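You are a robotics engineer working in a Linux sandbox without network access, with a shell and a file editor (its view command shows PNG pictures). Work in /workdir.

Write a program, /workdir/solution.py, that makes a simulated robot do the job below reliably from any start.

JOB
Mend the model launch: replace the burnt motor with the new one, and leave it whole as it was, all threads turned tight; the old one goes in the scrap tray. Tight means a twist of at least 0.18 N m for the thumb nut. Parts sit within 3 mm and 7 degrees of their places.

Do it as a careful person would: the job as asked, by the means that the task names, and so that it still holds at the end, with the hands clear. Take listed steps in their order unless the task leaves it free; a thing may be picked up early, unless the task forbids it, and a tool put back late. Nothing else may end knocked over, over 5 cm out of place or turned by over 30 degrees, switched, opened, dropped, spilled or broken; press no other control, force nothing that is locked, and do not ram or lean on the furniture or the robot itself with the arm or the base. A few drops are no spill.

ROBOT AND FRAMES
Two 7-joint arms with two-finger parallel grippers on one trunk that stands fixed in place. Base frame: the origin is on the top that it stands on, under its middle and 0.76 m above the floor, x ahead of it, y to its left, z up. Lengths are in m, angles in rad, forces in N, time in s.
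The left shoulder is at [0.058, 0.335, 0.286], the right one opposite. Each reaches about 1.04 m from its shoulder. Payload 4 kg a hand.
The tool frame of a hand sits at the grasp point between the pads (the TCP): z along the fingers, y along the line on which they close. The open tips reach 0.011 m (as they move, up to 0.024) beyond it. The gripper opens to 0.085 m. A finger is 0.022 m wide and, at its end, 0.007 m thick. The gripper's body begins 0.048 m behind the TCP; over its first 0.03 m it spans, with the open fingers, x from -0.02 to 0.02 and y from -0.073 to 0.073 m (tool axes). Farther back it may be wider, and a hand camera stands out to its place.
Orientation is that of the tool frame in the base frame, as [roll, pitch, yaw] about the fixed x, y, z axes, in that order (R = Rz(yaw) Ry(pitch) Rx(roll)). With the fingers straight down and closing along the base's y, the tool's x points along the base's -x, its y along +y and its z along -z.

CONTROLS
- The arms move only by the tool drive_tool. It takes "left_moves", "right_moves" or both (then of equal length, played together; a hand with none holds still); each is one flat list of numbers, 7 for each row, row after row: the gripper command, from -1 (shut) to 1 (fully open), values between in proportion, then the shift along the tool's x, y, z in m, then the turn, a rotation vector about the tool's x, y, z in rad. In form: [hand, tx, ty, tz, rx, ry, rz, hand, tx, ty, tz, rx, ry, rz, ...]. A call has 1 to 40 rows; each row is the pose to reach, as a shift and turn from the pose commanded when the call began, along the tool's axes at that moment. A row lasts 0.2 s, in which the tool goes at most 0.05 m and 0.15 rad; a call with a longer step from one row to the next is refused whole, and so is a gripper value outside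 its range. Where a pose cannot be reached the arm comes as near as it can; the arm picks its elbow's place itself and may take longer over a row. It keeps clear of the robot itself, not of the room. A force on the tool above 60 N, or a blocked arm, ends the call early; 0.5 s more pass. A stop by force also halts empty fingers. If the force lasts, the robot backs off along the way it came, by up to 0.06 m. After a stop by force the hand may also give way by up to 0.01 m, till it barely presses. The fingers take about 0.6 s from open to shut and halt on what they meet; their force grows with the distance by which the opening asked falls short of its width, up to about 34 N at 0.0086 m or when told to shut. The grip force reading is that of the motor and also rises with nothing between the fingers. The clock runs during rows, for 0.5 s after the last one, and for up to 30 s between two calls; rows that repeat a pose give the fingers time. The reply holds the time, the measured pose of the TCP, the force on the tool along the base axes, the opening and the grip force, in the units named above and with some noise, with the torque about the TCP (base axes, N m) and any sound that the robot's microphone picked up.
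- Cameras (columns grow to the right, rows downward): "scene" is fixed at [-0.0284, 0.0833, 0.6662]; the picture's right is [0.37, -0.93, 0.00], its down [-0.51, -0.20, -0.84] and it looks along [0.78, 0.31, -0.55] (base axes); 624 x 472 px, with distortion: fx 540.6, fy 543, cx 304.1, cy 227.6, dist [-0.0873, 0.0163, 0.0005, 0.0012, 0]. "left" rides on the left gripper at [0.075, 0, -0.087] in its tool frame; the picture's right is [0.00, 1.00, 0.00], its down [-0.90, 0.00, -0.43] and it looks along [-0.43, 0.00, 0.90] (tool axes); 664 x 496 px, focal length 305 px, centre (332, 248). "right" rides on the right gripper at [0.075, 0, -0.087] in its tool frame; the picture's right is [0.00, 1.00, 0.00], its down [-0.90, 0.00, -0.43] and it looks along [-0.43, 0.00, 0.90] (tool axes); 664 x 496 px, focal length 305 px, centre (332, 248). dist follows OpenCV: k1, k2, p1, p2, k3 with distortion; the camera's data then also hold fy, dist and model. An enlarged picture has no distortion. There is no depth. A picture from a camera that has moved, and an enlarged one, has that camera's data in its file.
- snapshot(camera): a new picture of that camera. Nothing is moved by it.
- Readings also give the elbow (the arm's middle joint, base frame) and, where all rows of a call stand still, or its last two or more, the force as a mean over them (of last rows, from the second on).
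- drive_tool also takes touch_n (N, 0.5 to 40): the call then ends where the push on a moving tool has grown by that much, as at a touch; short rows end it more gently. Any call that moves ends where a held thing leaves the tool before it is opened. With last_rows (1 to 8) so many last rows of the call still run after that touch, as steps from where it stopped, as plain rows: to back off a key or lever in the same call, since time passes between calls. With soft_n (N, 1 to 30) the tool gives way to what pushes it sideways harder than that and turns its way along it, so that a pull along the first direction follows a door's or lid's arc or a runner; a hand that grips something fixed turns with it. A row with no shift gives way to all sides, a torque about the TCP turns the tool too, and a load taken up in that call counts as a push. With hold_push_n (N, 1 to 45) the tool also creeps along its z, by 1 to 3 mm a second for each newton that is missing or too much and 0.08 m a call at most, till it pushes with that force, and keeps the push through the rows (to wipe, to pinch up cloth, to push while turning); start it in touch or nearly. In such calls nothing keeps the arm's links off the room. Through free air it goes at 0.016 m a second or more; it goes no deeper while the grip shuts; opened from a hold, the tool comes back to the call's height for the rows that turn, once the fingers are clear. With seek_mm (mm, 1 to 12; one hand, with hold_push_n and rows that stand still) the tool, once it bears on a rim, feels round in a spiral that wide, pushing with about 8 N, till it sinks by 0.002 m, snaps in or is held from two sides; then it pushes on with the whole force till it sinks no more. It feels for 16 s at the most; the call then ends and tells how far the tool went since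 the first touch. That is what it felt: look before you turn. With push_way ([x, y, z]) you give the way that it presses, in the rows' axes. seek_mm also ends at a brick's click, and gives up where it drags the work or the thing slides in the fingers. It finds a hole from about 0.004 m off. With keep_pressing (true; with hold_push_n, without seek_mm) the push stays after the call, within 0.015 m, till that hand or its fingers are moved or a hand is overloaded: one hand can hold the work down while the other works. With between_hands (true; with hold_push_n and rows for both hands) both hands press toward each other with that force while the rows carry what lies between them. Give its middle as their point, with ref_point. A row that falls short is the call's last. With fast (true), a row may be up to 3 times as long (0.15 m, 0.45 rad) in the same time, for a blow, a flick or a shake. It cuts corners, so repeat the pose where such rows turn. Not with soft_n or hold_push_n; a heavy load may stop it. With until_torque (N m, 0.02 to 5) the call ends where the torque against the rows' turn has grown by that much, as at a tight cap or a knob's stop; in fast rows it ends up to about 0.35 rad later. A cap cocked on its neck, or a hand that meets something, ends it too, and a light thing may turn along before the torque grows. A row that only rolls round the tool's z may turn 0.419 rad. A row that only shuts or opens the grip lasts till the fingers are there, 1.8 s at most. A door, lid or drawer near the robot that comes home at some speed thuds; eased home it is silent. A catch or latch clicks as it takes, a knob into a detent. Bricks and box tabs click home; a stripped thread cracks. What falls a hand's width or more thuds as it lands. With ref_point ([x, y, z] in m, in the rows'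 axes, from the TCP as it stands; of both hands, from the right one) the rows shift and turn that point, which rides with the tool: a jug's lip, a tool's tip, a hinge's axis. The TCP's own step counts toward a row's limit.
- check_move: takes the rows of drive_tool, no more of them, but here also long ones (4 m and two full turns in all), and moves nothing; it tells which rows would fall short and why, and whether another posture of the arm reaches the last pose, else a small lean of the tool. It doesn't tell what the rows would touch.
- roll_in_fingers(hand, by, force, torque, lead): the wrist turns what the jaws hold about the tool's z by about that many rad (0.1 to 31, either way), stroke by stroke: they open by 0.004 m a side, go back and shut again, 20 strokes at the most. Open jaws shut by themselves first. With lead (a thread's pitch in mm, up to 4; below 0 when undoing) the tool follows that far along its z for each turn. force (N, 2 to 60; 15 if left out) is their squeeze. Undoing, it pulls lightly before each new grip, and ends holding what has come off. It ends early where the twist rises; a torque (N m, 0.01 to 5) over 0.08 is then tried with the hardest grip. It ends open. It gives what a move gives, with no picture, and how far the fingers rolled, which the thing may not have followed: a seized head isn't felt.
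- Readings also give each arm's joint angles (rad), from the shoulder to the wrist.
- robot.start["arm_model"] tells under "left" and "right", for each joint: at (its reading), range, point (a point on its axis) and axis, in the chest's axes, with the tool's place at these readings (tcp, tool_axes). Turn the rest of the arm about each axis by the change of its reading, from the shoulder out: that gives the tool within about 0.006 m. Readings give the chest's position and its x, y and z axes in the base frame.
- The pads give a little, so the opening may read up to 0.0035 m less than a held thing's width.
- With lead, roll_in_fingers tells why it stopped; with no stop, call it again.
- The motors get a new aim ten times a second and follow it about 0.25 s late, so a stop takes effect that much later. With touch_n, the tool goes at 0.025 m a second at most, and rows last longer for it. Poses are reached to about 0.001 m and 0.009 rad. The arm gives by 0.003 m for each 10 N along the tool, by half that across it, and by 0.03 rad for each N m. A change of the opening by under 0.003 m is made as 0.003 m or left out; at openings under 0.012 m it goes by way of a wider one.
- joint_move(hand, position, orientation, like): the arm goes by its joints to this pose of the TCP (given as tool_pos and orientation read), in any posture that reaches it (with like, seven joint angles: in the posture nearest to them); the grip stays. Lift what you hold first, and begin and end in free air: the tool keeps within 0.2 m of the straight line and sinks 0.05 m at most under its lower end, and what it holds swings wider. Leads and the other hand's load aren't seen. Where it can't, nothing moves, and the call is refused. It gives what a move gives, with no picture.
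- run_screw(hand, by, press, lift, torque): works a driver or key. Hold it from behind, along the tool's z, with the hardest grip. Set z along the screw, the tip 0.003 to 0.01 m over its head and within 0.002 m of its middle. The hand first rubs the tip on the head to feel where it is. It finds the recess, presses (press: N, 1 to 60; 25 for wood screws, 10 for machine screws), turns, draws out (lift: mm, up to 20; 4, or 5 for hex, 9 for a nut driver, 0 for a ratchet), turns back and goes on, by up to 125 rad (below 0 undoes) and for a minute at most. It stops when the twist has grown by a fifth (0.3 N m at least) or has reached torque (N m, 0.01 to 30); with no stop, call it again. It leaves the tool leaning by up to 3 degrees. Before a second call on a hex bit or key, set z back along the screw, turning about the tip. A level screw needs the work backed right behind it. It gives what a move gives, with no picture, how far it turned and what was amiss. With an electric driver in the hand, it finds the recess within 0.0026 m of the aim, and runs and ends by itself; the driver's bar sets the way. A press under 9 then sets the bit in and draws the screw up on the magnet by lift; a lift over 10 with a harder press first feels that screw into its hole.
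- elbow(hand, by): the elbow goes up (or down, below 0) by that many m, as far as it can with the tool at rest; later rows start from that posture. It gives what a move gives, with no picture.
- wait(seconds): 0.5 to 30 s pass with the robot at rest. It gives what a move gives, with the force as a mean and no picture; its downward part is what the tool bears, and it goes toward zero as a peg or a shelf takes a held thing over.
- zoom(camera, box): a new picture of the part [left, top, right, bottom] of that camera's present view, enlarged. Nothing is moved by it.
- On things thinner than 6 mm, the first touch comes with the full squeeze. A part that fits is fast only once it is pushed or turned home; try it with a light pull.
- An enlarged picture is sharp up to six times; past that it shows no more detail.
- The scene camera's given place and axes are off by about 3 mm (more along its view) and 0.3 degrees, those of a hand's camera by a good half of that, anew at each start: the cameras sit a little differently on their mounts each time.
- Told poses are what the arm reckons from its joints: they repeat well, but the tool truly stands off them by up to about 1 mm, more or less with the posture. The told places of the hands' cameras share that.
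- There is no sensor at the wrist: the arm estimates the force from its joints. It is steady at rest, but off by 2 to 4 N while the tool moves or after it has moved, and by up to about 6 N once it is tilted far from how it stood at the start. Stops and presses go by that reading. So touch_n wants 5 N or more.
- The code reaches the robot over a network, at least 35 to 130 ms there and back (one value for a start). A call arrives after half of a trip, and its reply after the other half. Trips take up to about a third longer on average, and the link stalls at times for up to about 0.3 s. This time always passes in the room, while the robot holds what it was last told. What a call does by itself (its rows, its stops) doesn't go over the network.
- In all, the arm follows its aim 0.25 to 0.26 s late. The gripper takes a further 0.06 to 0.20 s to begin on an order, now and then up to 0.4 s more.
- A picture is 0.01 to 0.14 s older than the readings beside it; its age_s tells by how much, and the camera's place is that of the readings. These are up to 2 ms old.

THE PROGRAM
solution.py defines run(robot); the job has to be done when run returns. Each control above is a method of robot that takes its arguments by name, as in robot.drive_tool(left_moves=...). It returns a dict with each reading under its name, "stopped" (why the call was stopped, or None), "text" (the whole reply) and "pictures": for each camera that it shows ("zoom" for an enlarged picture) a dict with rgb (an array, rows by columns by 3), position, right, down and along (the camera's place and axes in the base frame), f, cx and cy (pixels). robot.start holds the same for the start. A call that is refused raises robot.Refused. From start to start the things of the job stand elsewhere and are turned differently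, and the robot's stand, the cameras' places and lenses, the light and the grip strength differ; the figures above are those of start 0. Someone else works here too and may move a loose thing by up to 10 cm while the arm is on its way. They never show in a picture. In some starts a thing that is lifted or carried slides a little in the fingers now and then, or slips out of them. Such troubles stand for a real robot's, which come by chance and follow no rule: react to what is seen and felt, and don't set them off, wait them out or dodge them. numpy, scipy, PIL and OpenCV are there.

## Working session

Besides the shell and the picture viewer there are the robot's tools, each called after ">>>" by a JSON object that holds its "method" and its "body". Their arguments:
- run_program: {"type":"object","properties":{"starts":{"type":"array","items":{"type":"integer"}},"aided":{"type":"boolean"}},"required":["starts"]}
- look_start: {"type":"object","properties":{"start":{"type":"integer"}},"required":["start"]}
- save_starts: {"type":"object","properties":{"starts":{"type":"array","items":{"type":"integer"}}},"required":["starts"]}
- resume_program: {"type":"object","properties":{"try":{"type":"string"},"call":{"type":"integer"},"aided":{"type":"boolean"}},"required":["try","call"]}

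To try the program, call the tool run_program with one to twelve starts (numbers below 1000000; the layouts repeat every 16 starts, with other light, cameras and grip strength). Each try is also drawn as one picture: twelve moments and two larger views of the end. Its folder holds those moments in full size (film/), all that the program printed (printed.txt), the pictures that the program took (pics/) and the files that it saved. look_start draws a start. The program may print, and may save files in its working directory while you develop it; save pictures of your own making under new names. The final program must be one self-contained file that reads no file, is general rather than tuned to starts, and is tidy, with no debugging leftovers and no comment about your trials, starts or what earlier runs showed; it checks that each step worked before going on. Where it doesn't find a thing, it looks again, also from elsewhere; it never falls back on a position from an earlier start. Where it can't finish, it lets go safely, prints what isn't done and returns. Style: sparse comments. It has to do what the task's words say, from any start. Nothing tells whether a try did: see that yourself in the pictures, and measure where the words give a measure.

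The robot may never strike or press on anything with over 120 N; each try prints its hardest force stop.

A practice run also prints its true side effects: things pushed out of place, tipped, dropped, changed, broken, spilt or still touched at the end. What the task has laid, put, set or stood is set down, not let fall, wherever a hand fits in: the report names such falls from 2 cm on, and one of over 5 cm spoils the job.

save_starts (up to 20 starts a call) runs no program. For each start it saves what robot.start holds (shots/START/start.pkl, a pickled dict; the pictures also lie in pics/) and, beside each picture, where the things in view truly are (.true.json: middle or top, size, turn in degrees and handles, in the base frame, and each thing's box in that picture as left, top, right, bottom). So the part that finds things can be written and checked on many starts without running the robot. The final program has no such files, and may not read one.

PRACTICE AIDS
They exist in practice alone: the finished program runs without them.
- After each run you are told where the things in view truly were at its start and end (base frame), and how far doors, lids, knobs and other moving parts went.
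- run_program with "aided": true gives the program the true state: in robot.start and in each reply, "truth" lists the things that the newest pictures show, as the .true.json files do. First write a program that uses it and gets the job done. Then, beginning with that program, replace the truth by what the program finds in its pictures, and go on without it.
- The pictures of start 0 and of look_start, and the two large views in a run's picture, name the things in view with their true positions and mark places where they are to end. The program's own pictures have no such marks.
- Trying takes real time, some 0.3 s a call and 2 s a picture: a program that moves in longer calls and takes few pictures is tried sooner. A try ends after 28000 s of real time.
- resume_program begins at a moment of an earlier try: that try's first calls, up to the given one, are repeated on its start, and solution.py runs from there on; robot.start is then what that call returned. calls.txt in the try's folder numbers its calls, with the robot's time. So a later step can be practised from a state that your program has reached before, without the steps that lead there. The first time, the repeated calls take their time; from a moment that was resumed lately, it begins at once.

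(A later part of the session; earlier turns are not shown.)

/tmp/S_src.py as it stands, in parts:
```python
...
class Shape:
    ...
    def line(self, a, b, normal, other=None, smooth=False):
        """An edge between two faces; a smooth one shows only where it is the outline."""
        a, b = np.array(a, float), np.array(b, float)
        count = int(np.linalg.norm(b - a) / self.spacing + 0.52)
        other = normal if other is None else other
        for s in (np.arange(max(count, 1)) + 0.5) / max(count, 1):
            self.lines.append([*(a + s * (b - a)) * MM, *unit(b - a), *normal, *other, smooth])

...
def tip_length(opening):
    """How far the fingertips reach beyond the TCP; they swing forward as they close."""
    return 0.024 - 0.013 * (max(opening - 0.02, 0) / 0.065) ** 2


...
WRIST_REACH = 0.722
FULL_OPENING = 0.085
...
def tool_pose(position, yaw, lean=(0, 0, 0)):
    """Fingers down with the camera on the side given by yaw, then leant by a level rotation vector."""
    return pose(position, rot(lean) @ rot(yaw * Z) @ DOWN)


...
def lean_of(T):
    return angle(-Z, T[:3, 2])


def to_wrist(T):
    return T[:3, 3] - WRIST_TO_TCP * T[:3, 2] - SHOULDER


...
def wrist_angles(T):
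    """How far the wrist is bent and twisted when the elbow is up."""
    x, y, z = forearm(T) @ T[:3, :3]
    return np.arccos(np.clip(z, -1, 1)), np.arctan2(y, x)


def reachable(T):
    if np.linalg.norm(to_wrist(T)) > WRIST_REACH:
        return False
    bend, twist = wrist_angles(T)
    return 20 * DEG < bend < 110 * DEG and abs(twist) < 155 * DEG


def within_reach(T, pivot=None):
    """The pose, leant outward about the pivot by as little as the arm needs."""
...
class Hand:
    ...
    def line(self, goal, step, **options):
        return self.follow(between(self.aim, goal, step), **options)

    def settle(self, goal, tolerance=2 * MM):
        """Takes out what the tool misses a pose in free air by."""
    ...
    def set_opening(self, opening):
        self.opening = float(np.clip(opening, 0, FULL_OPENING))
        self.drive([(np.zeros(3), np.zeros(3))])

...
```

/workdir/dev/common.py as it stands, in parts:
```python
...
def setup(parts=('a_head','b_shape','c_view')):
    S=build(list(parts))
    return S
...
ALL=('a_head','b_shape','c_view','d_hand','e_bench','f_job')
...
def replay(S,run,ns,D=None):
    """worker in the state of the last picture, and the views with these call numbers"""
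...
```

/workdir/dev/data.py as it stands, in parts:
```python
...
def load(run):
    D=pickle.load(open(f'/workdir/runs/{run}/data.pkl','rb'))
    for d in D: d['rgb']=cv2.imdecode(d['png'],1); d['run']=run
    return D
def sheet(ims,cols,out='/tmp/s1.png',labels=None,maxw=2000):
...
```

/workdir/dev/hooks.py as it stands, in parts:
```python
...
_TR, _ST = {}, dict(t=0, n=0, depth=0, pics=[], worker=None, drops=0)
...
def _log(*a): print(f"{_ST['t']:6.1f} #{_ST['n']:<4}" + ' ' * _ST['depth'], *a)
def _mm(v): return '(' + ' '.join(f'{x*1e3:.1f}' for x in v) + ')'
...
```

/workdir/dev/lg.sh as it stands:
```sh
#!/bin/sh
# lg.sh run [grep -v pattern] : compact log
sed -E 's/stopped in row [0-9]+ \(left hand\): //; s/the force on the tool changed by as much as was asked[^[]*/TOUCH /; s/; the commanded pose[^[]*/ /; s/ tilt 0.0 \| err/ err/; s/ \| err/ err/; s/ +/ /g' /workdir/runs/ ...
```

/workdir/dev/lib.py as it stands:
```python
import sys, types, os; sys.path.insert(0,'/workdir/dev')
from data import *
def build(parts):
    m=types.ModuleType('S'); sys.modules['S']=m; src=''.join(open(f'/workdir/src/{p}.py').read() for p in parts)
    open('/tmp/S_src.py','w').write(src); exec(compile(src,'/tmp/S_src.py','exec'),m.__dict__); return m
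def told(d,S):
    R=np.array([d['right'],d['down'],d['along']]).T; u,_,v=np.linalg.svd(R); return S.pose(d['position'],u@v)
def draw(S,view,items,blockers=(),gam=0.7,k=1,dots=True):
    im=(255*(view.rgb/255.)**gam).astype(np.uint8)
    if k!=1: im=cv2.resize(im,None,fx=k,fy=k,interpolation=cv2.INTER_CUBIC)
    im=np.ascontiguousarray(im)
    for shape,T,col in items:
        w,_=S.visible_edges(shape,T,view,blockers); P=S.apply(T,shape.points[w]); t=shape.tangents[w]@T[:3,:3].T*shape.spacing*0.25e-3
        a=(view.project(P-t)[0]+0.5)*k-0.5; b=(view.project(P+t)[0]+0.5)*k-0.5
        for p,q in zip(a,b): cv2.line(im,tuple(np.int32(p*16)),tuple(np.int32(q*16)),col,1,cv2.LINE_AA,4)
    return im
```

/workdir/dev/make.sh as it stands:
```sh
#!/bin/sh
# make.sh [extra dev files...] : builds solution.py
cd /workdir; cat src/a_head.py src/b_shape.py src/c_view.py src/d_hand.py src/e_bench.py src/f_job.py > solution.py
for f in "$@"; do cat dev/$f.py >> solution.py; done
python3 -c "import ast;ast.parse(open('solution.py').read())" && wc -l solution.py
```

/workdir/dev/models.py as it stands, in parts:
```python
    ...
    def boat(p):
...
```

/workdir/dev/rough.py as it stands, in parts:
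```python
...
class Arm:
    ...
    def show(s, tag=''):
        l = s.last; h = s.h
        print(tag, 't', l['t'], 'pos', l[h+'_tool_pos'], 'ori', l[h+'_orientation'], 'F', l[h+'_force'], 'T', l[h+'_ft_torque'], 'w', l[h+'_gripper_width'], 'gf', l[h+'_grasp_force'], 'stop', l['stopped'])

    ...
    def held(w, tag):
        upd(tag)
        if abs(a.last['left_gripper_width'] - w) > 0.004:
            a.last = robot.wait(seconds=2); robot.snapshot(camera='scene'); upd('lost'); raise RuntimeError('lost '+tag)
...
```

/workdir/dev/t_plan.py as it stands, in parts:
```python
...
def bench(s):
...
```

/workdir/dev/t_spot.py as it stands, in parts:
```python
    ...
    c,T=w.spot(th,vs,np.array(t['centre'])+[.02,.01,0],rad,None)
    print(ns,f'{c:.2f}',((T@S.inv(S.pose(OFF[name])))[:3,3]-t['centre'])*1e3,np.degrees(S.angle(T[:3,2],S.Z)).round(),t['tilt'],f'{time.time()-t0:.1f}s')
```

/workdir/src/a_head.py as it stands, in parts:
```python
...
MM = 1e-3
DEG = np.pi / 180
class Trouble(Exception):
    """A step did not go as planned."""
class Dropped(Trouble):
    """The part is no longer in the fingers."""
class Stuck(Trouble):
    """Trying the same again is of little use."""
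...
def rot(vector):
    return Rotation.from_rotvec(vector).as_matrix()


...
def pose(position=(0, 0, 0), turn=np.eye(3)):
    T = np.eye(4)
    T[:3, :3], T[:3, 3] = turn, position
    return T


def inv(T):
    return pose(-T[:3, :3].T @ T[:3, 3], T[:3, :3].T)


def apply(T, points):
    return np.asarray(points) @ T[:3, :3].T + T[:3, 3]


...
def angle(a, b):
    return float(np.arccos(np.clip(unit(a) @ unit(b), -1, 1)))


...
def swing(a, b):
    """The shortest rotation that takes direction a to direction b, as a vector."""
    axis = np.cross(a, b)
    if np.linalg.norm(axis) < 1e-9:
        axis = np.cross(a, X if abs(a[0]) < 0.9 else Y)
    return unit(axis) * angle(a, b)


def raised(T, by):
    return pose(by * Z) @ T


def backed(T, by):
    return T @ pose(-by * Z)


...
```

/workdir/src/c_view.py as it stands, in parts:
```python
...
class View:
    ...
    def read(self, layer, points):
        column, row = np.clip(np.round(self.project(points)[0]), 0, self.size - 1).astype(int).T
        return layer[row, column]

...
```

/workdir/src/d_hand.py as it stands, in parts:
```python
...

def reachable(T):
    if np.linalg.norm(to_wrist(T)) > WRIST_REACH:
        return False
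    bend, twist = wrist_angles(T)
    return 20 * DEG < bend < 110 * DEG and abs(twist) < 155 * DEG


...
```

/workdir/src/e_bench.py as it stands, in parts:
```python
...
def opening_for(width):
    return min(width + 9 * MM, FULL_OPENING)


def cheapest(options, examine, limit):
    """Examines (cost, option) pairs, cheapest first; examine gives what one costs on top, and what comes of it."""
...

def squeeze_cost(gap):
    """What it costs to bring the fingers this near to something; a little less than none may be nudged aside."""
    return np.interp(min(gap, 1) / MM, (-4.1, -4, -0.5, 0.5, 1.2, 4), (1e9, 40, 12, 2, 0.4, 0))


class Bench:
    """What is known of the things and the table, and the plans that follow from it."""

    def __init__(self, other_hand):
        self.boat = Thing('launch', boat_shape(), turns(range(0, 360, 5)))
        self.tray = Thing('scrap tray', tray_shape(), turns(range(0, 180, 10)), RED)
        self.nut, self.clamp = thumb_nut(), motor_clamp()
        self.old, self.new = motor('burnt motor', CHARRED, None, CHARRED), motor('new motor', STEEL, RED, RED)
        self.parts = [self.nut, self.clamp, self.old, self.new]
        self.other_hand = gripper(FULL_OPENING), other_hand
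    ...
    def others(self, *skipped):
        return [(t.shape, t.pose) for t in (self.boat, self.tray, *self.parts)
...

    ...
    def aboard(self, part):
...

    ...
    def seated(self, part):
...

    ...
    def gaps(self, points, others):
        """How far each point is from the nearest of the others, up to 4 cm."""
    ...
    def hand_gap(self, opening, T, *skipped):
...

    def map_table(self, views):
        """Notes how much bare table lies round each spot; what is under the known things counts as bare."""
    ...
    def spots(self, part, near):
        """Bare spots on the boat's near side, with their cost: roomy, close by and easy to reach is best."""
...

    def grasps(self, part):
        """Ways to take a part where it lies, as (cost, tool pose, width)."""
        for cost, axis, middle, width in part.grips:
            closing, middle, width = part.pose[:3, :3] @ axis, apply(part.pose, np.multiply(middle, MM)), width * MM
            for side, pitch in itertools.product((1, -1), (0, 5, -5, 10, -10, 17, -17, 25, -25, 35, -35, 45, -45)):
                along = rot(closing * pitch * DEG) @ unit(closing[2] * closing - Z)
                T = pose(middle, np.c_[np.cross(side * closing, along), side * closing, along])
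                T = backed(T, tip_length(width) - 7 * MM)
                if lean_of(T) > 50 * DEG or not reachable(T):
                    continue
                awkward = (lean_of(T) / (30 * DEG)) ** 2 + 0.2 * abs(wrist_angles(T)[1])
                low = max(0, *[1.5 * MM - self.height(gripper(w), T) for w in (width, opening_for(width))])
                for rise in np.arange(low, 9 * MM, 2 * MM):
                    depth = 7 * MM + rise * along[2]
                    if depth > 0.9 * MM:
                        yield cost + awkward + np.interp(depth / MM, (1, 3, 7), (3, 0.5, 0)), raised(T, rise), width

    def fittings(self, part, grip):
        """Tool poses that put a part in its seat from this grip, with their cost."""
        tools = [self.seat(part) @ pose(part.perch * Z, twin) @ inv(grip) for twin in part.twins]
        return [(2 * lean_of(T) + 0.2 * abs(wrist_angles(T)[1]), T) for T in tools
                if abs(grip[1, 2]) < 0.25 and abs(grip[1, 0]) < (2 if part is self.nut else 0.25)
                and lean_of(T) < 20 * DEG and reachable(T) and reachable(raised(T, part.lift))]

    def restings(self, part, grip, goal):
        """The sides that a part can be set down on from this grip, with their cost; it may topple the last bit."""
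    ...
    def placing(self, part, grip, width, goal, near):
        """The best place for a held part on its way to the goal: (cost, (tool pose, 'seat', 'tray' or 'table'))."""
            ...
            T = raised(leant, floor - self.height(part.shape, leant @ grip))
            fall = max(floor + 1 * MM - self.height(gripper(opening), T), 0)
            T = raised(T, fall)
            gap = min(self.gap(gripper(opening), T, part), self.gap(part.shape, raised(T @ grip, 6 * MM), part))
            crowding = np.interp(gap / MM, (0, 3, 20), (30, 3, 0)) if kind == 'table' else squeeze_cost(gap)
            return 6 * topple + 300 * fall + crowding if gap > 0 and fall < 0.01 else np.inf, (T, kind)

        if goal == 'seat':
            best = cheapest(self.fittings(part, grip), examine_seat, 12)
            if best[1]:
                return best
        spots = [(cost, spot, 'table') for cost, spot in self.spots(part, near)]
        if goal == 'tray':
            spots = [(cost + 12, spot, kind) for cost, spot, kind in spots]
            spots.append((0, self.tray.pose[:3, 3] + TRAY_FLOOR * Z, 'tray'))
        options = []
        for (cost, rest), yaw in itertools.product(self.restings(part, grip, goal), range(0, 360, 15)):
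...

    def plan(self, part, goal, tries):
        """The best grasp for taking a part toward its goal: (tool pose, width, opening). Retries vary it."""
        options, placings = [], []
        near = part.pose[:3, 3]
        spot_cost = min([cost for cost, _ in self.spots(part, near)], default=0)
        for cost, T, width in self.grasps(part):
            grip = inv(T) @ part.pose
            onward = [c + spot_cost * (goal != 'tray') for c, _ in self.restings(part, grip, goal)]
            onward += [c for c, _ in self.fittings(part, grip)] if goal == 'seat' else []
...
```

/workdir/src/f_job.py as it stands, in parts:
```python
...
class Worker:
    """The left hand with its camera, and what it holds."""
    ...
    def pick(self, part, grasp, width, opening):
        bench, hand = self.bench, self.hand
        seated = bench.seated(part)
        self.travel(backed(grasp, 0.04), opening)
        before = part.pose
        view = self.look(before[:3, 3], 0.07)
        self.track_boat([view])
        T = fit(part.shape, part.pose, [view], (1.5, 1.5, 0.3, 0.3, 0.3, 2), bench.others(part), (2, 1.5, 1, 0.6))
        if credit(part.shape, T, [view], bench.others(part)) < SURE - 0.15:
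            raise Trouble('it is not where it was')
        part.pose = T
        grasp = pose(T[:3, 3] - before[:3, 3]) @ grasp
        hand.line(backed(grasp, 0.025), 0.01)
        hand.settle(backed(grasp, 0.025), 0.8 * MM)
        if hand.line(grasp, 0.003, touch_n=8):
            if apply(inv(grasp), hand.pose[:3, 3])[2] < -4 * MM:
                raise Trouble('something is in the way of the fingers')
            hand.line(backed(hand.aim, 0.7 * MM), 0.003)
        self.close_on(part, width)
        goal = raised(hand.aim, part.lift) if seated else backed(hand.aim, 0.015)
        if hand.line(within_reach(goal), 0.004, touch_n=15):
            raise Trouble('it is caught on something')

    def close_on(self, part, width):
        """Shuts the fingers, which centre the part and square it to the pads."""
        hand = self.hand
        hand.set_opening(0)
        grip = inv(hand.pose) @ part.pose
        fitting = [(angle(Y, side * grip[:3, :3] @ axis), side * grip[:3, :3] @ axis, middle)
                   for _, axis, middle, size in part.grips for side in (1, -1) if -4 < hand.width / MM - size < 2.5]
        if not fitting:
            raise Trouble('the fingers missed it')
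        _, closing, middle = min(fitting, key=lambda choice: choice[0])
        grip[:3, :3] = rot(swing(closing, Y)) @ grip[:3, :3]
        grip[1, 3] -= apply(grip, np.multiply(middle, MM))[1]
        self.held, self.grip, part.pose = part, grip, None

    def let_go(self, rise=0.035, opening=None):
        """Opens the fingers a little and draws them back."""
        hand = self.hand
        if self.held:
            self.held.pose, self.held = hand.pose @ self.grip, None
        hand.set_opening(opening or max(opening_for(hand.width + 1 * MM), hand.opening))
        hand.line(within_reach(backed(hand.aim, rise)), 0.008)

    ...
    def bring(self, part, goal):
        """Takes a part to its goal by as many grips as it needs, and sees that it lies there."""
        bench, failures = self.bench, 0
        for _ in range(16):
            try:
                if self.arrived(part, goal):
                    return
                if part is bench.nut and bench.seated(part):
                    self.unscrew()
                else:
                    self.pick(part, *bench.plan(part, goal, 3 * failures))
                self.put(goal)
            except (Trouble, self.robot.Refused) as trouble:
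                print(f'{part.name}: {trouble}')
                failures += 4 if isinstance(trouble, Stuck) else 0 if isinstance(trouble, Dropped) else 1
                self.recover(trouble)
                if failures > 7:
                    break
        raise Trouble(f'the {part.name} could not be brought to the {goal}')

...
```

```bash
cd /workdir && dev/lg.sh 017_start123 200 | sed -n '/close_on/,$p' | grep -v "locate\|track_boat" | head -42
```

```text
 191.4 #88 close_on -> width 26.8 grip (0.0 0.0 16.8) credit 0.88 
 192.6 #89 put table
 192.6 #90 feel_grip -> True 0.90 grip (0.7 -0.0 17.1) at (711.2 497.5 94.3) yaw 152.7 tilt 0.6 err (0.2 0.5 -0.2) tyaw -119.0 ttilt 1 
 195.2 #91 STOP drive_tool the held thing left the tool [0.7079, 0.4447, 0.1013] [1.5, 0.8, 1.4] [0.099, 1.096, 0.806, 0.888, -0.714, 1.377, -1.468] left joints allow a turn about the tool's z of: [5.
thumb nut: the part slipped out of the fingers
 195.2 #91 recover Dropped('the part slipped out of the fingers')
 206.6 #99 spot -> 0.75 at (714.8 463.0 37.0) yaw -59.8 tilt 39.9 err (-0.8 0.9 -0.9) tyaw -106.0 ttilt 40 
 206.6 #99 pick thumb nut (716.0 459.4 57.5) lean 13 wrist [75. 16.] width 26 open 31 gap -2.9
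 223.3 #107 STOP drive_tool TOUCH [0.7169, 0.4549, 0.0837] [-0.7, -0.7, 2.7] [0.117, 1.157, 0.677, 0.757, -0.396, 1.367, -0.016] 
thumb nut: something is in the way of the fingers
 223.3 #107 recover Trouble('something is in the way of the fingers')
 232.2 #114 spot -> 0.90 at (715.4 462.7 38.1) yaw -57.3 tilt 39.6 err (-0.2 0.7 0.2) tyaw -106.0 ttilt 40 
 232.2 #114 pick thumb nut (718.2 459.2 56.4) lean 15 wrist [90. 17.] width 26 open 31 gap -2.9
thumb nut: the arm does not reach its aim
 244.5 #121 recover Trouble('the arm does not reach its aim')
 255.4 #129 spot -> 0.90 at (715.3 462.6 37.6) yaw 46.9 tilt 40.1 err (-0.3 0.5 -0.3) tyaw -106.0 ttilt 40 
 255.4 #129 pick thumb nut (716.6 458.8 54.0) lean 14 wrist [76. 19.] width 26 open 31 gap -3.0
thumb nut: the arm does not reach its aim
 267.6 #136 recover Trouble('the arm does not reach its aim')
 278.6 #144 spot -> 0.90 at (715.5 462.6 37.8) yaw 47.0 tilt 39.6 err (-0.1 0.5 -0.1) tyaw -106.0 ttilt 40 
 278.6 #144 pick thumb nut (716.9 458.6 56.1) lean 14 wrist [77. 19.] width 26 open 31 gap -2.9
thumb nut: the arm does not reach its aim
 291.7 #151 recover Trouble('the arm does not reach its aim')
 302.1 #159 spot -> 0.89 at (715.4 462.6 37.8) yaw 11.3 tilt 39.9 err (-0.2 0.6 -0.1) tyaw -106.0 ttilt 40 
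 302.1 #159 pick thumb nut (716.7 458.8 56.2) lean 14 wrist [76. 19.] width 26 open 31 gap -3.0
 315.5 #167 STOP drive_tool TOUCH [0.7208, 0.4505, 0.0818] [-1.1, 1.1, 2.3] [0.051, 1.148, 0.44, 0.707, -0.173, 1.37, -0.143] 
thumb nut: something is in the way of the fingers
 315.5 #167 recover Trouble('something is in the way of the fingers')
 324.0 #174 spot -> 0.89 at (715.4 462.5 37.5) yaw 46.6 tilt 39.8 err (-0.2 0.4 -0.5) tyaw -106.0 ttilt 40 
 324.0 #174 pick thumb nut (718.1 459.2 53.8) lean 15 wrist [89. 16.] width 26 open 31 gap -3.0
thumb nut: the arm does not reach its aim
 336.7 #181 recover Trouble('the arm does not reach its aim')
 346.9 #189 spot -> 0.91 at (714.8 462.6 36.9) yaw 46.8 tilt 40.0 err (-0.8 0.6 -1.0) tyaw -106.0 ttilt 40 
 346.9 #189 pick thumb nut (717.5 459.3 55.2) lean 15 wrist [89. 16.] width 26 open 31 gap -2.9
thumb nut: the arm does not reach its aim
 360.5 #197 recover Trouble('the arm does not reach its aim')
 372.0 #205 spot -> 0.90 at (715.4 462.4 37.8) yaw 46.7 tilt 39.8 err (-0.2 0.4 -0.1) tyaw -106.0 ttilt 40 
 372.0 #205 pick thumb nut (715.4 458.1 54.1) lean 15 wrist [65. 22.] width 26 open 35 gap -3.2
thumb nut: the arm does not reach its aim
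 385.3 #212 recover Trouble('the arm does not reach its aim')
 388.8 #214 bring motor clamp -> table ========
 395.7 #220 spot -> 1.05 at (715.7 498.0 60.8) yaw 9.3 tilt 0.1 err (-0.3 1.0 -1.2) tyaw 9.0 ttilt 0 
```

```bash
cd /workdir/dev && export OMP_NUM_THREADS=1 OPENBLAS_NUM_THREADS=1 && cat > show.py <<'EOF'
# show.py run n1 n2 ... : pictures with these call numbers (nearest at or before)
from common import *
D=load(sys.argv[1]); ims=[]; lab=[]
for n in map(int,sys.argv[2:]):
    d=[d for d in D if d['n']<=n][-1]; ims.append((255*(d['rgb']/255.)**.7).astype(np.uint8)); lab.append(f"{d['n']} {d['tag']}")
sheet(ims,min(3,len(ims)),labels=lab,maxw=1600)
EOF
python3 show.py 017_start123 112 114 116
```

```text
(no output)
```

View /tmp/s1.png

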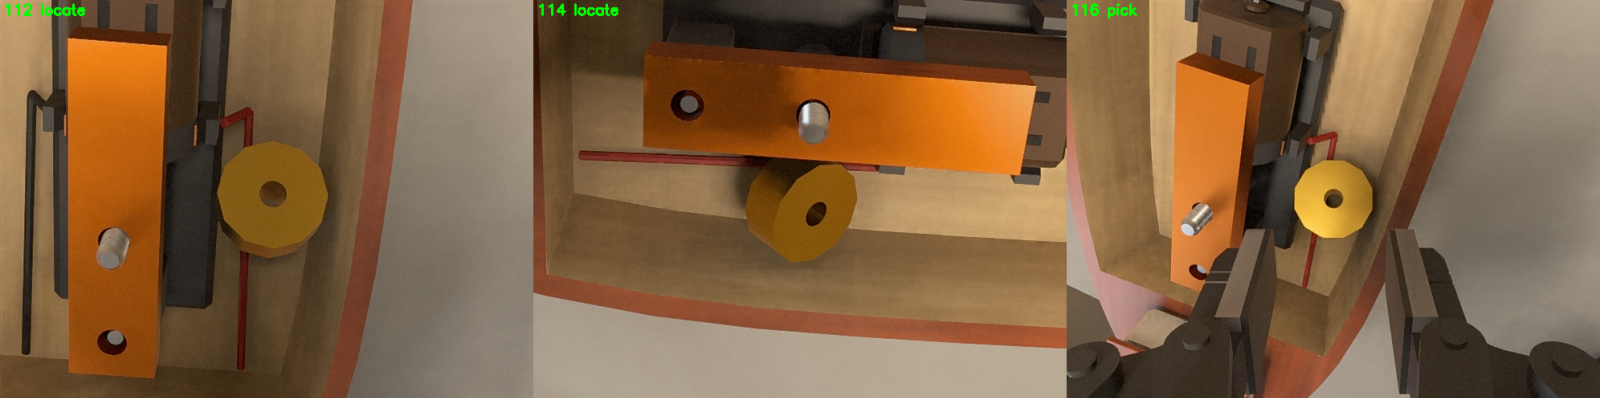

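```bash
cd /workdir && cat > dev/ed.py <<'EOF'
def sub(f,a,b,n=1):
    s=open(f).read(); assert s.count(a)>=1,(f,a); open(f,'w').write(s.replace(a,b) if n==0 else s.replace(a,b,n))
def cut(f,a,b,new):
    s=open(f).read(); i=s.index(a); k=s.index(b,i) if b else len(s); open(f,'w').write(s[:i]+new+s[k:])
a,b,c,d,e,j=['/workdir/src/%s.py'%n for n in ('a_head','b_shape','c_view','d_hand','e_bench','f_job')]
EOF
python3 - <<'EOF'
import sys; sys.path.insert(0,'dev')
from ed import *
sub(d,'''def reachable(T):
    if np.linalg.norm(to_wrist(T)) > WRIST_REACH:''','''def reachable(T, spare=0.0):
    if np.linalg.norm(to_wrist(T)) > WRIST_REACH - spare:''')
sub(e,'''    def fittings(self, part, grip):''','''    def rough_grasps(self, part):
        """Ways to take a part by whatever edges it shows, for where the fingers cannot get square to it."""
        points = apply(part.pose, part.shape.hull)
        middles = apply(part.pose, np.unique([middle for _, _, middle, _ in part.grips], axis=0) * MM)
        leans = [(0, 0)] + [(a * s, b * s) for a, b in ((1, 0), (0, 1)) for s in (-28, -17, -8, 8, 17, 28)]
        for middle, yaw, lean in itertools.product(middles, range(0, 360, 15), leans):
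            T = tool_pose(middle, yaw * DEG) @ pose(turn=rot(np.r_[lean, 0] * DEG))
            if not reachable(backed(T, 0.02)):
                continue
            local = apply(inv(T), points)
            local = local[np.abs(local[:, 0]) < 11 * MM]
            ends = [local[side * local[:, 1] > (side * local[:, 1]).max() - 0.8 * MM] for side in (-1, 1)]
            first, second = [end.mean(0) for end in ends]
            width, top = np.ptp(local[:, 1]), max(end[:, 2].min() for end in ends)
            cost = 4 + (angle(second - first, Y) / (22 * DEG)) ** 2 + awkwardness(T)
            cost += np.linalg.norm(middle - part.pose[:3, 3]) / 0.016
            for depth in np.array([8, 5, 3, 1.5]) * MM if width < FULL_OPENING - 4 * MM else ():
                U = T @ pose((0, (first[1] + second[1]) / 2, top + depth - tip_length(width)))
                yield cost + shallowness(depth), U, width

    def fittings(self, part, grip, spare):''')
sub(e,"and lean_of(T) < 20 * DEG and reachable(T) and reachable(raised(T, part.lift))]","and lean_of(T) < 20 * DEG and reachable(raised(T, part.lift), spare)]")
sub(e,"cheapest(self.fittings(part, grip), examine_seat, 12)","cheapest(self.fittings(part, grip, -7 * MM), examine_seat, 12)")
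sub(e,'''                awkward = (lean_of(T) / (30 * DEG)) ** 2 + 0.2 * abs(wrist_angles(T)[1])
''','''                awkward = awkwardness(T)
''')
sub(e,"np.interp(depth / MM, (1, 3, 7), (3, 0.5, 0)), raised","shallowness(depth), raised")
sub(e,"    def grasps(self, part):\n        \"\"\"Ways to take a part where it lies,","    def square_grasps(self, part):\n        \"\"\"Ways to take a part by its faces,")
cut(e,'def squeeze_cost','class Bench','''def squeeze_cost(gap):
    """What it costs to bring the fingers this near to something."""
    return np.interp(min(gap, 1) / MM, (-0.51, -0.5, 0.5, 1.2, 4), (1e9, 12, 3, 0.4, 0))


def awkwardness(tool):
    return (lean_of(tool) / (30 * DEG)) ** 2 + 0.2 * abs(wrist_angles(tool)[1])


def shallowness(depth):
    return np.interp(depth / MM, (1, 3, 7), (3, 0.5, 0))


''')
cut(e,'    def plan(self',None,'''    def fingers_fit(self, part, T, width):
        """A quick test of the fingertips alone."""
        half, tip = width / 2 + 2.5 * MM, tip_length(width + 5 * MM)
        corners = [(x * MM, side * (half + y * MM), tip - z * MM) for side in (-1, 1) for x in (-7, 7)
                   for y, z in ((0, 0), (7, 0), (12.5, 10), (13, 24), (15, 37))]
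        corners = apply(T, corners)
        return min(self.gaps(corners, self.others(part)).min(), corners[:, 2].min() - self.table) > -0.5 * MM

    def best_grasp(self, part, goal, grasps, unrest):
        options, placings = [], []
        near = part.pose[:3, 3]
        spot_cost = min([cost for cost, _ in self.spots(part, near)], default=0)
        for cost, T, width in grasps:
            if self.fingers_fit(part, T, width):
                grip = inv(T) @ part.pose
                onward = [c + spot_cost * (goal != 'tray') for c, _ in self.restings(part, grip, goal)]
                onward += [c for c, _ in self.fittings(part, grip, 4 * MM)] if goal == 'seat' else []
                if onward:
                    options.append((cost + min(onward) + self.chance.uniform(0, unrest), (T, width, min(onward))))

        def examine(option, allowance):
            T, width, onward = option
            choices = []
            for extra, opening in (0, opening_for(width)), (1, min(width + 5 * MM, FULL_OPENING)):
                gap = np.inf
                for back in (0, 0.008, 0.02, 0.04):
                    if extra + squeeze_cost(gap) < min(allowance, 50):
                        gap = min(gap, self.hand_gap(opening, backed(T, back)))
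                choices.append((extra + squeeze_cost(gap), opening))
            extra, opening = min(choices)
            if extra >= min(allowance, 50) or len(placings) > 20:
                return np.inf, None
            placings.append(self.placing(part, inv(T) @ part.pose, width, goal, near)[0] - onward)
            return extra + max(placings[-1] - (0 if onward < spot_cost else 3), 0), (T, width, opening)

        return cheapest(options, examine, 2000)[1]

    def plan(self, part, goal, unrest):
        """The best grasp for taking a part toward its goal: (tool pose, width, opening). Unrest varies it."""
        grasps, best = list(self.square_grasps(part)), None
        if self.seated(part) or not self.aboard(part):
            best = self.best_grasp(part, goal, grasps, unrest)
        best = best or self.best_grasp(part, goal, grasps + list(self.rough_grasps(part)), unrest)
        if best is None:
            raise Stuck(f'the fingers find no room at the {part.name}')
        return best
''')
cut(j,'    def close_on','    def let_go','''    def close_on(self, part, width):
        """Shuts the fingers, which centre the part and as a rule square it to the pads."""
        hand = self.hand
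        hand.set_opening(0)
        if not min(size for *_, size in part.grips) - 4 < hand.width / MM < width / MM + 3:
            raise Trouble('the fingers missed it')
        grip = inv(hand.pose) @ part.pose
        faces = [(angle(Y, side * grip[:3, :3] @ axis), side * grip[:3, :3] @ axis, middle)
                 for _, axis, middle, size in part.grips for side in (1, -1) if -4 < hand.width / MM - size < 2.5]
        askew, closing, middle = min(faces, key=lambda face: face[0], default=(np.inf, None, None))
        if askew < (20 if hand.width > width - 4 * MM else 60) * DEG:
            grip[:3, :3] = rot(swing(closing, Y)) @ grip[:3, :3]
            grip[1, 3] -= apply(grip, np.multiply(middle, MM))[1]
        self.held, self.grip, part.pose = part, grip, None

''')
sub(j,'''        hand.line(backed(grasp, 0.025), 0.01)
        hand.settle(''','''        if hand.line(backed(grasp, 0.025), 0.005, touch_n=8):
            raise Trouble('something is in the way of the hand')
        hand.settle(''')
sub(j,"if hand.line(within_reach(goal), 0.004, touch_n=15):","if hand.line(within_reach(goal), 0.004, touch_n=12):")
sub(j,'''        for _ in range(16):
            try:
                if self.arrived''','''        for attempt in range(16):
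            try:
                if self.arrived''')
sub(j,"bench.plan(part, goal, 3 * failures)","bench.plan(part, goal, 2 * failures + 0.3 * max(attempt - 2, 0))")
EOF
cat > dev/drill.py <<'EOF'


# ================= dev only: deliberate drops to practise the recovery
_DR = dict(rng=None, count={}, goal=None)
_follow, _put, _travel = Hand.follow, Worker.put, Worker.travel
def _put2(w, goal):
    _DR['goal'] = goal
    try: return _put(w, goal)
    finally: _DR['goal'] = None
def _follow2(h, path, **o):
    w = _ST['worker']
    if _DR['rng'] is None: _DR['rng'] = np.random.default_rng(int(w.robot.start['pictures']['left']['rgb'].sum()))
    rng = _DR['rng']
    if w.held and _DR['goal'] and not o and len(path) > 3:
        key = w.held.name, _DR['goal']
        if _DR['count'].get(key, 0) < (2 if w.held is w.bench.nut else 1) and rng.random() < 0.85:
            _DR['count'][key] = _DR['count'].get(key, 0) + 1
            ys = np.array([abs(apply(inv(w.bench.boat.pose), T[:3, 3])[1]) for T in path])
            p = np.where(ys < 0.06, 4.0, 1.0); k = rng.choice(len(path), p=p / p.sum())
            k = max(k - 1, 0)
            if k: _follow(h, path[:k])
            h.opening = min(h.width + 0.012, FULL_OPENING)
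            _follow(h, path[k:k + 3])
            _log('DRILL drop', w.held.name, _mm(apply(inv(w.bench.boat.pose), h.pose[:3, 3])))
            raise Dropped('drill')
    return _follow(h, path, **o)
Hand.follow, Worker.put = _follow2, _put2
EOF
cat > dev/t_stuck.py <<'EOF'
# t_stuck.py run n thing goal : plan from the state at picture n
from common import *
S=setup(ALL); run,n,name,goal=sys.argv[1],int(sys.argv[2]),sys.argv[3],sys.argv[4]; D=load(run)
first=[d['n'] for d in D][:2]; n=[d['n'] for d in D if d['n']<=n][-1]
w,N,vs,ds=replay(S,run,first+[n],D); b=w.bench; b.map_table(vs[:2]); th=N[name]
print('in boat',S.apply(S.inv(b.boat.pose),th.pose[:3,3])*1e3)
for u in (0,2,4):
    t0=time.time()
    try: T,wd,op=b.plan(th,goal,u); print('closing in boat',(b.boat.pose[:3,:3].T@T[:3,1]).round(2),'lean',round(S.lean_of(T)/S.DEG),'w',round(wd*1e3,1),round(op*1e3,1),'gap',round(b.hand_gap(op,T)*1e3,1),'grip',((S.inv(T)@th.pose)[:3,3]*1e3).round(1),f'{time.time()-t0:.1f}s',b.placing(th,S.inv(T)@th.pose,wd,goal,th.pose[:3,3])[1][1])
    except S.Trouble as e: print(e)
EOF
cd dev; export OMP_NUM_THREADS=1 OPENBLAS_NUM_THREADS=1; python3 t_stuck.py 017_start123 116 'thumb nut' table; python3 t_stuck.py 017_start120 140 'new motor' seat;  python3 t_stuck.py 017_start126 141 'new motor' seat
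```

```text
in boat [  0.07 -34.06  58.12]
closing in boat [-0.99  0.11  0.  ] lean 8 w 27.5 36.5 gap 0.7 grip [-0.   0.  17.4] 10.3s table
closing in boat [ 0.99 -0.11 -0.  ] lean 8 w 27.5 36.5 gap 0.7 grip [ 0.   0.  17.4] 5.6s table
closing in boat [-0.99  0.11  0.  ] lean 0 w 27.5 36.5 gap 0.6 grip [ 0.   0.  16.9] 3.1s table
in boat [ -45.69 -178.19   12.47]
closing in boat [ 0.27 -0.96  0.  ] lean 5 w 30.0 39.0 gap 4.4 grip [ 0.   0.  16.7] 0.5s seat
closing in boat [ 0.27 -0.96  0.  ] lean 5 w 30.0 39.0 gap 4.4 grip [-0.3 -0.  20.7] 0.4s seat
closing in boat [ 0.27 -0.96  0.  ] lean 10 w 30.0 39.0 gap 4.4 grip [-0.3 -0.  18.7] 0.4s seat
in boat [-132.89 -235.77   10.83]
closing in boat [-0.38 -0.92 -0.  ] lean 5 w 30.0 39.0 gap 4.4 grip [-0.   0.  16.7] 0.8s seat
closing in boat [-0.38 -0.92 -0.  ] lean 5 w 30.0 39.0 gap 4.4 grip [-0.   0.  16.7] 0.6s seat
closing in boat [-0.38 -0.92 -0.  ] lean 10 w 30.0 39.0 gap 4.4 grip [-0.7  0.  20.6] 0.5s seat
```

```bash
cd /workdir && dev/make.sh hooks drill
```

```text
1692 solution.py
```

>>> {"method": "run_program", "body": {"starts": [128,129,130,131,132,133,134,136,139,142], "aided": true}}

```text
start 128: the program ran to its end; ended at 1344 s after 623 calls; force stops 0; side effects: none; picture: runs/018_start128/film.png
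truly, at the start (base frame, m): launch hull middle [0.737, 0.475, 0.03], turned -17.0 degrees; new motor middle [0.61, 0.272, -0.008], turned -23.0 degrees; motor clamp middle [0.726, 0.478, 0.062], turned -17.0 degrees; thumb nut middle [0.721, 0.48, 0.075], turned -17.0 degrees; burnt motor middle [0.763, 0.467, 0.045], turned -17.0 degrees; scrap tray top [0.853, 0.286, -0.016], turned -4.0 degrees; launch leaflet middle [0.758, 0.703, 0.113], turned 0.0 degrees
truly, at the end (base frame, m): launch hull middle [0.737, 0.475, 0.03], turned -17.0 degrees; new motor middle [0.763, 0.468, 0.045], turned -17.0 degrees; motor clamp middle [0.726, 0.479, 0.062], turned -17.0 degrees; thumb nut middle [0.721, 0.48, 0.075], turned -69.0 degrees; burnt motor middle [0.861, 0.286, -0.004], turned -2.0 degrees; scrap tray top [0.853, 0.286, -0.016], turned -4.0 degrees; launch leaflet middle [0.758, 0.703, 0.113], turned 0.0 degrees
thumb nut: drill / thumb nut: drill / thumb nut: something is in the way of the fingers / motor clamp: drill / motor clamp: the part slipped out of the fingers / burnt motor: drill / new motor: it is not where it was / new motor: drill / motor clamp: drill / motor clamp: the fingers find no room at the motor clamp / motor clamp: the fingers find no room at the motor clamp / Could not put the clamp back: the motor clamp could not be brought to the seat / motor clamp: it is not where it was / The launch is mended.

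start 129: the program ran to its end; ended at 633 s after 285 calls; force stops 0; side effects: none; picture: runs/018_start129/film.png
truly, at the start (base frame, m): launch hull middle [0.724, 0.462, 0.03], turned -17.0 degrees; new motor middle [0.608, 0.294, -0.008], turned 66.0 degrees; motor clamp middle [0.714, 0.465, 0.062], turned -17.0 degrees; thumb nut middle [0.709, 0.466, 0.075], turned -17.0 degrees; burnt motor middle [0.751, 0.454, 0.045], turned -17.0 degrees; scrap tray top [0.834, 0.275, -0.016], turned 12.0 degrees
truly, at the end (base frame, m): launch hull middle [0.731, 0.465, 0.03], turned -21.0 degrees; new motor middle [0.608, 0.294, -0.008], turned 66.0 degrees; motor clamp middle [0.686, 0.442, 0.036], turned -22.0 degrees; thumb nut middle [0.676, 0.393, -0.007], turned 117.0 degrees; burnt motor middle [0.841, 0.281, -0.001], turned 39.0 degrees; scrap tray top [0.834, 0.275, -0.016], turned 12.0 degrees
thumb nut: drill / thumb nut: drill / motor clamp: drill / motor clamp: the part slipped out of the fingers / motor clamp: the fingers find no room at the motor clamp / motor clamp: the fingers find no room at the motor clamp / burnt motor: drill / motor clamp: the fingers find no room at the motor clamp / motor clamp: the fingers find no room at the motor clamp / Could not see that nothing lies loose in the hull: the motor clamp could not be brought to the table / motor clamp: the fingers find no room at the motor clamp / motor clamp: the fingers find no room at the motor clamp / motor clamp: the fingers find no room at the motor clamp / motor clamp: the fingers find no room at the motor clamp / Could not see that nothing lies loose in the hull: the motor clamp could not be brought to the table / Not done: see that nothing lies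 loose in the hull; fit the new motor; put the clamp back; tighten the thumb nut; look the work over.

start 130: the program ran to its end; ended at 923 s after 465 calls; force stops 0; side effects: none; picture: runs/018_start130/film.png
truly, at the start (base frame, m): launch hull middle [0.751, 0.453, 0.03], turned 2.0 degrees; new motor middle [0.628, 0.283, -0.008], turned 114.0 degrees; motor clamp middle [0.74, 0.453, 0.062], turned 2.0 degrees; thumb nut middle [0.735, 0.452, 0.075], turned 2.0 degrees; burnt motor middle [0.779, 0.454, 0.045], turned 2.0 degrees; scrap tray top [0.891, 0.29, -0.016], turned -27.0 degrees; launch leaflet middle [0.744, 0.724, 0.113], turned 8.0 degrees
truly, at the end (base frame, m): launch hull middle [0.751, 0.453, 0.03], turned 2.0 degrees; new motor middle [0.779, 0.454, 0.045], turned 1.0 degrees; motor clamp middle [0.741, 0.453, 0.062], turned 2.0 degrees; thumb nut middle [0.735, 0.452, 0.075], turned -140.0 degrees; burnt motor middle [0.898, 0.289, -0.004], turned 2.0 degrees; scrap tray top [0.891, 0.29, -0.016], turned -27.0 degrees; launch leaflet middle [0.744, 0.724, 0.113], turned 8.0 degrees
motor clamp: drill / burnt motor: drill / new motor: it is not where it was / new motor: drill / motor clamp: drill / motor clamp: something is in the way of the fingers / thumb nut: drill / thumb nut: drill / The launch is mended.

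start 131: the program ran to its end; ended at 742 s after 394 calls; force stops 0; side effects: none; picture: runs/018_start131/film.png
truly, at the start (base frame, m): launch hull middle [0.701, 0.458, 0.03], turned -7.0 degrees; new motor middle [0.689, 0.306, -0.008], turned -126.0 degrees; motor clamp middle [0.69, 0.459, 0.062], turned -7.0 degrees; thumb nut middle [0.685, 0.46, 0.075], turned -7.0 degrees; burnt motor middle [0.729, 0.454, 0.045], turned -7.0 degrees; scrap tray top [0.836, 0.274, -0.016], turned -10.0 degrees; launch leaflet middle [0.747, 0.679, 0.113], turned -2.0 degrees
truly, at the end (base frame, m): launch hull middle [0.701, 0.458, 0.03], turned -7.0 degrees; new motor middle [0.728, 0.454, 0.046], turned -7.0 degrees; motor clamp middle [0.691, 0.459, 0.062], turned -7.0 degrees; thumb nut middle [0.639, 0.302, -0.012], turned -30.0 degrees; burnt motor middle [0.842, 0.269, -0.001], turned -38.0 degrees; scrap tray top [0.836, 0.274, -0.016], turned -10.0 degrees; scrap tray middle [0.836, 0.274, -0.006], turned -10.0 degrees; green plug middle [0.994, 0.26, -0.014], turned -180.0 degrees; green lead middle [0.994, 0.443, -0.018]; launch leaflet middle [0.747, 0.679, 0.113], turned -2.0 degrees
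thumb nut: drill / motor clamp: drill / burnt motor: drill / new motor: drill / motor clamp: drill / thumb nut: drill / thumb nut: drill / thumb nut: the pose is out of reach / Could not tighten the thumb nut: the pose is out of reach / thumb nut: the pose is out of reach / motor clamp: the pose is out of reach / Could not take off the clamp: the pose is out of reach / The hand is not back at its place: the pose is out of reach / Not done: take off the clamp; put the burnt motor in the scrap tray; see that nothing lies loose in the hull; fit the new motor; put the clamp back; t

start 132: the program ran to its end; ended at 501 s after 237 calls; force stops 0; side effects: none; picture: runs/018_start132/film.png
truly, at the start (base frame, m): launch hull middle [0.74, 0.482, 0.03], turned -2.0 degrees; new motor middle [0.615, 0.358, -0.008], turned 112.0 degrees; motor clamp middle [0.729, 0.482, 0.062], turned -2.0 degrees; thumb nut middle [0.724, 0.482, 0.075], turned -2.0 degrees; burnt motor middle [0.767, 0.481, 0.045], turned -2.0 degrees; scrap tray top [0.761, 0.316, -0.016], turned -63.0 degrees
truly, at the end (base frame, m): launch hull middle [0.74, 0.482, 0.03], turned -2.0 degrees; new motor middle [0.615, 0.358, -0.008], turned 112.0 degrees; motor clamp middle [0.722, 0.45, 0.031], turned -3.0 degrees; thumb nut middle [0.68, 0.356, -0.007], turned -42.0 degrees; burnt motor middle [0.753, 0.318, -0.001], turned 146.0 degrees; scrap tray top [0.763, 0.313, -0.016], turned -62.0 degrees
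thumb nut: drill / motor clamp: drill / motor clamp: the fingers find no room at the motor clamp / motor clamp: the fingers find no room at the motor clamp / burnt motor: drill / motor clamp: the fingers find no room at the motor clamp / motor clamp: the fingers find no room at the motor clamp / Could not see that nothing lies loose in the hull: the motor clamp could not be brought to the table / motor clamp: the fingers find no room at the motor clamp / motor clamp: the fingers find no room at the motor clamp / motor clamp: the fingers find no room at the motor clamp / motor clamp: the fingers find no room at the motor clamp / Could not see that nothing lies loose in the hull: the motor clamp could not be brought to the table / Not done: see that nothing lies loose in the hull; fit the new motor; put the clamp back; tighten the thumb nut; look the work over.

start 133: the program ran to its end; ended at 1132 s after 542 calls; force stops 0; side effects: none; picture: runs/018_start133/film.png
truly, at the start (base frame, m): launch hull middle [0.731, 0.474, 0.03], turned -4.0 degrees; new motor middle [0.619, 0.332, -0.008], turned -64.0 degrees; motor clamp middle [0.72, 0.475, 0.062], turned -4.0 degrees; thumb nut middle [0.715, 0.475, 0.075], turned -4.0 degrees; burnt motor middle [0.759, 0.472, 0.045], turned -4.0 degrees; scrap tray top [0.747, 0.331, -0.016], turned -178.0 degrees; launch leaflet middle [0.744, 0.757, 0.113], turned -1.0 degrees; scrap tray middle [0.747, 0.331, -0.006], turned -178.0 degrees
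truly, at the end (base frame, m): launch hull middle [0.731, 0.474, 0.03], turned -4.0 degrees; new motor middle [0.759, 0.473, 0.045], turned -4.0 degrees; motor clamp middle [0.72, 0.475, 0.062], turned -4.0 degrees; thumb nut middle [0.715, 0.475, 0.075], turned 33.0 degrees; burnt motor middle [0.756, 0.33, -0.004], turned -3.0 degrees; scrap tray top [0.748, 0.33, -0.016], turned -179.0 degrees; launch leaflet middle [0.744, 0.757, 0.113], turned -1.0 degrees; scrap tray middle [0.748, 0.33, -0.006], turned -179.0 degrees
thumb nut: drill / thumb nut: drill / motor clamp: drill / burnt motor: drill / new motor: drill / new motor: the part slipped out of the fingers / motor clamp: drill / thumb nut: drill / thumb nut: drill / The launch is mended.

start 134: the program ran to its end; ended at 1005 s after 546 calls; force stops 0; side effects: none; picture: runs/018_start134/film.png
truly, at the start (base frame, m): launch hull middle [0.699, 0.459, 0.03], turned 15.0 degrees; new motor middle [0.612, 0.268, -0.008], turned -159.0 degrees; motor clamp middle [0.688, 0.456, 0.062], turned 15.0 degrees; thumb nut middle [0.683, 0.454, 0.075], turned 15.0 degrees; burnt motor middle [0.725, 0.466, 0.045], turned 15.0 degrees; scrap tray top [0.754, 0.28, -0.016], turned -5.0 degrees; launch leaflet middle [0.736, 0.705, 0.113], turned 3.0 degrees
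truly, at the end (base frame, m): launch hull middle [0.698, 0.457, 0.03], turned 16.0 degrees; new motor middle [0.725, 0.465, 0.046], turned 16.0 degrees; motor clamp middle [0.573, 0.266, -0.015], turned 73.0 degrees; thumb nut middle [0.741, 0.34, -0.007], turned -178.0 degrees; burnt motor middle [0.761, 0.28, -0.004], turned 1.0 degrees; scrap tray top [0.756, 0.278, -0.016], turned -5.0 degrees; launch leaflet middle [0.736, 0.705, 0.113], turned 3.0 degrees
thumb nut: drill / thumb nut: drill / motor clamp: drill / motor clamp: the part slipped out of the fingers / burnt motor: it cannot be set down / burnt motor: the part slipped out of the fingers / burnt motor: drill / new motor: drill / new motor: it cannot be set down / new motor: the part slipped out of the fingers / motor clamp: the pose is out of reach / motor clamp: the pose is out of reach / motor clamp: the pose is out of reach / motor clamp: the pose is out of reach / motor clamp: the pose is out of reach / motor clamp: the pose is out of reach / motor clamp: the pose is out of reach / motor clamp: the pose is out of reach / Could not put the clamp back: the motor clamp could not be brought to the seat / thumb nut: the pose is out of reach / thumb nut: the pose is out of reach / thumb nut: the pose is out of reach / thumb nut: the pose is out of reach / thumb nut: the pose is out of reach / thumb nut: the pose is out of reach / thumb nut: the pose is out of reach / thumb nut: the pose is out of reach / motor clamp: the pose is out of reach / motor clamp: the pose is out of reach / motor clamp: the pose is out of reach / motor clamp: the pose is out of reach / motor clamp: the pose is out of reach / motor clamp: the pose is out of reach / motor clamp: the pose is out of reach / motor clamp: the pose is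 out of reach / burnt motor: the pose is out of reach / burnt motor: the pose is out of reach / burnt motor: the pose is out of reach / burnt motor: the pose is out of reach / burnt motor: the pose is out of reach / burnt motor: the pose is out of reach / burnt motor: the pose is out of reach / burnt motor: the pose is out of reach / Could not put the burnt motor in the scrap tray: the burnt motor could not be brought to the tray / Not done: put the burnt motor in the scrap tray; see that nothing lies loose in the hull; fit the new motor; put the clamp back; tighten the thumb nut

start 136: the program ran to its end; ended at 929 s after 472 calls; force stops 0; side effects: none; picture: runs/018_start136/film.png
truly, at the start (base frame, m): launch hull middle [0.74, 0.468, 0.03], turned -7.0 degrees; new motor middle [0.664, 0.3, -0.008], turned 8.0 degrees; motor clamp middle [0.729, 0.47, 0.062], turned -7.0 degrees; thumb nut middle [0.724, 0.47, 0.075], turned -7.0 degrees; burnt motor middle [0.767, 0.465, 0.045], turned -7.0 degrees; scrap tray top [0.821, 0.284, -0.016], turned -155.0 degrees
truly, at the end (base frame, m): launch hull middle [0.739, 0.468, 0.03], turned -7.0 degrees; new motor middle [0.767, 0.465, 0.045], turned -8.0 degrees; motor clamp middle [0.728, 0.47, 0.062], turned -7.0 degrees; thumb nut middle [0.723, 0.47, 0.075], turned -86.0 degrees; burnt motor middle [0.819, 0.276, -0.001], turned -127.0 degrees; scrap tray top [0.821, 0.284, -0.016], turned -155.0 degrees
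thumb nut: drill / thumb nut: drill / motor clamp: drill / burnt motor: drill / new motor: drill / motor clamp: drill / thumb nut: drill / thumb nut: drill / The launch is mended.

start 139: the program ran to its end; ended at 1572 s after 991 calls; force stops 0; side effects: none; picture: runs/018_start139/film.png
truly, at the start (base frame, m): launch hull middle [0.727, 0.497, 0.03], turned 6.0 degrees; new motor middle [0.861, 0.338, -0.008], turned 107.0 degrees; motor clamp middle [0.716, 0.496, 0.062], turned 6.0 degrees; thumb nut middle [0.711, 0.496, 0.075], turned 6.0 degrees; burnt motor middle [0.755, 0.501, 0.045], turned 6.0 degrees; scrap tray top [0.598, 0.275, -0.016], turned -14.0 degrees
truly, at the end (base frame, m): launch hull middle [0.727, 0.497, 0.03], turned 6.0 degrees; new motor middle [0.755, 0.5, 0.046], turned 6.0 degrees; motor clamp middle [0.716, 0.496, 0.062], turned 6.0 degrees; thumb nut middle [0.724, 0.316, -0.007], turned 81.0 degrees; burnt motor middle [0.59, 0.277, -0.004], turned 172.0 degrees; scrap tray top [0.598, 0.275, -0.016], turned -14.0 degrees
thumb nut: drill / motor clamp: drill / burnt motor: drill / new motor: drill / motor clamp: drill / thumb nut: drill / thumb nut: drill / Could not tighten the thumb nut: the thumb nut could not be brought to the seat / Could not tighten the thumb nut: the thumb nut could not be brought to the seat / Not done: tighten the thumb nut; look the work over.

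start 142: the program ran to its end; ended at 703 s after 358 calls; force stops 0; side effects: none; picture: runs/018_start142/film.png
truly, at the start (base frame, m): launch hull middle [0.73, 0.502, 0.03], turned -5.0 degrees; new motor middle [0.569, 0.276, -0.008], turned -27.0 degrees; motor clamp middle [0.719, 0.503, 0.062], turned -5.0 degrees; thumb nut middle [0.714, 0.503, 0.075], turned -5.0 degrees; burnt motor middle [0.758, 0.5, 0.045], turned -5.0 degrees; scrap tray top [0.897, 0.333, -0.016], turned -155.0 degrees
truly, at the end (base frame, m): launch hull middle [0.726, 0.501, 0.03], turned -4.0 degrees; new motor middle [0.7, 0.342, -0.005], turned -4.0 degrees; motor clamp middle [0.701, 0.467, 0.036], turned -7.0 degrees; thumb nut middle [0.756, 0.37, -0.007], turned -109.0 degrees; burnt motor middle [0.906, 0.334, -0.001], turned 25.0 degrees; scrap tray top [0.897, 0.333, -0.016], turned -155.0 degrees
thumb nut: drill / thumb nut: drill / thumb nut: the fingers missed it / burnt motor: the part slipped out of the fingers / thumb nut: it is caught on something / new motor: drill / motor clamp: drill / motor clamp: the fingers find no room at the motor clamp / motor clamp: the fingers find no room at the motor clamp / Could not put the clamp back: the motor clamp could not be brought to the seat / motor clamp: the fingers find no room at the motor clamp / motor clamp: the fingers find no room at the motor clamp / new motor: drill / motor clamp: the fingers find no room at the motor clamp / motor clamp: the fingers find no room at the motor clamp / Could not see that nothing lies loose in the hull: the motor clamp could not be brought to the table / Not done: see that nothing lies loose in the hull; fit the new motor; put the clamp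 back; tighten the thumb nut; look the work over.
```

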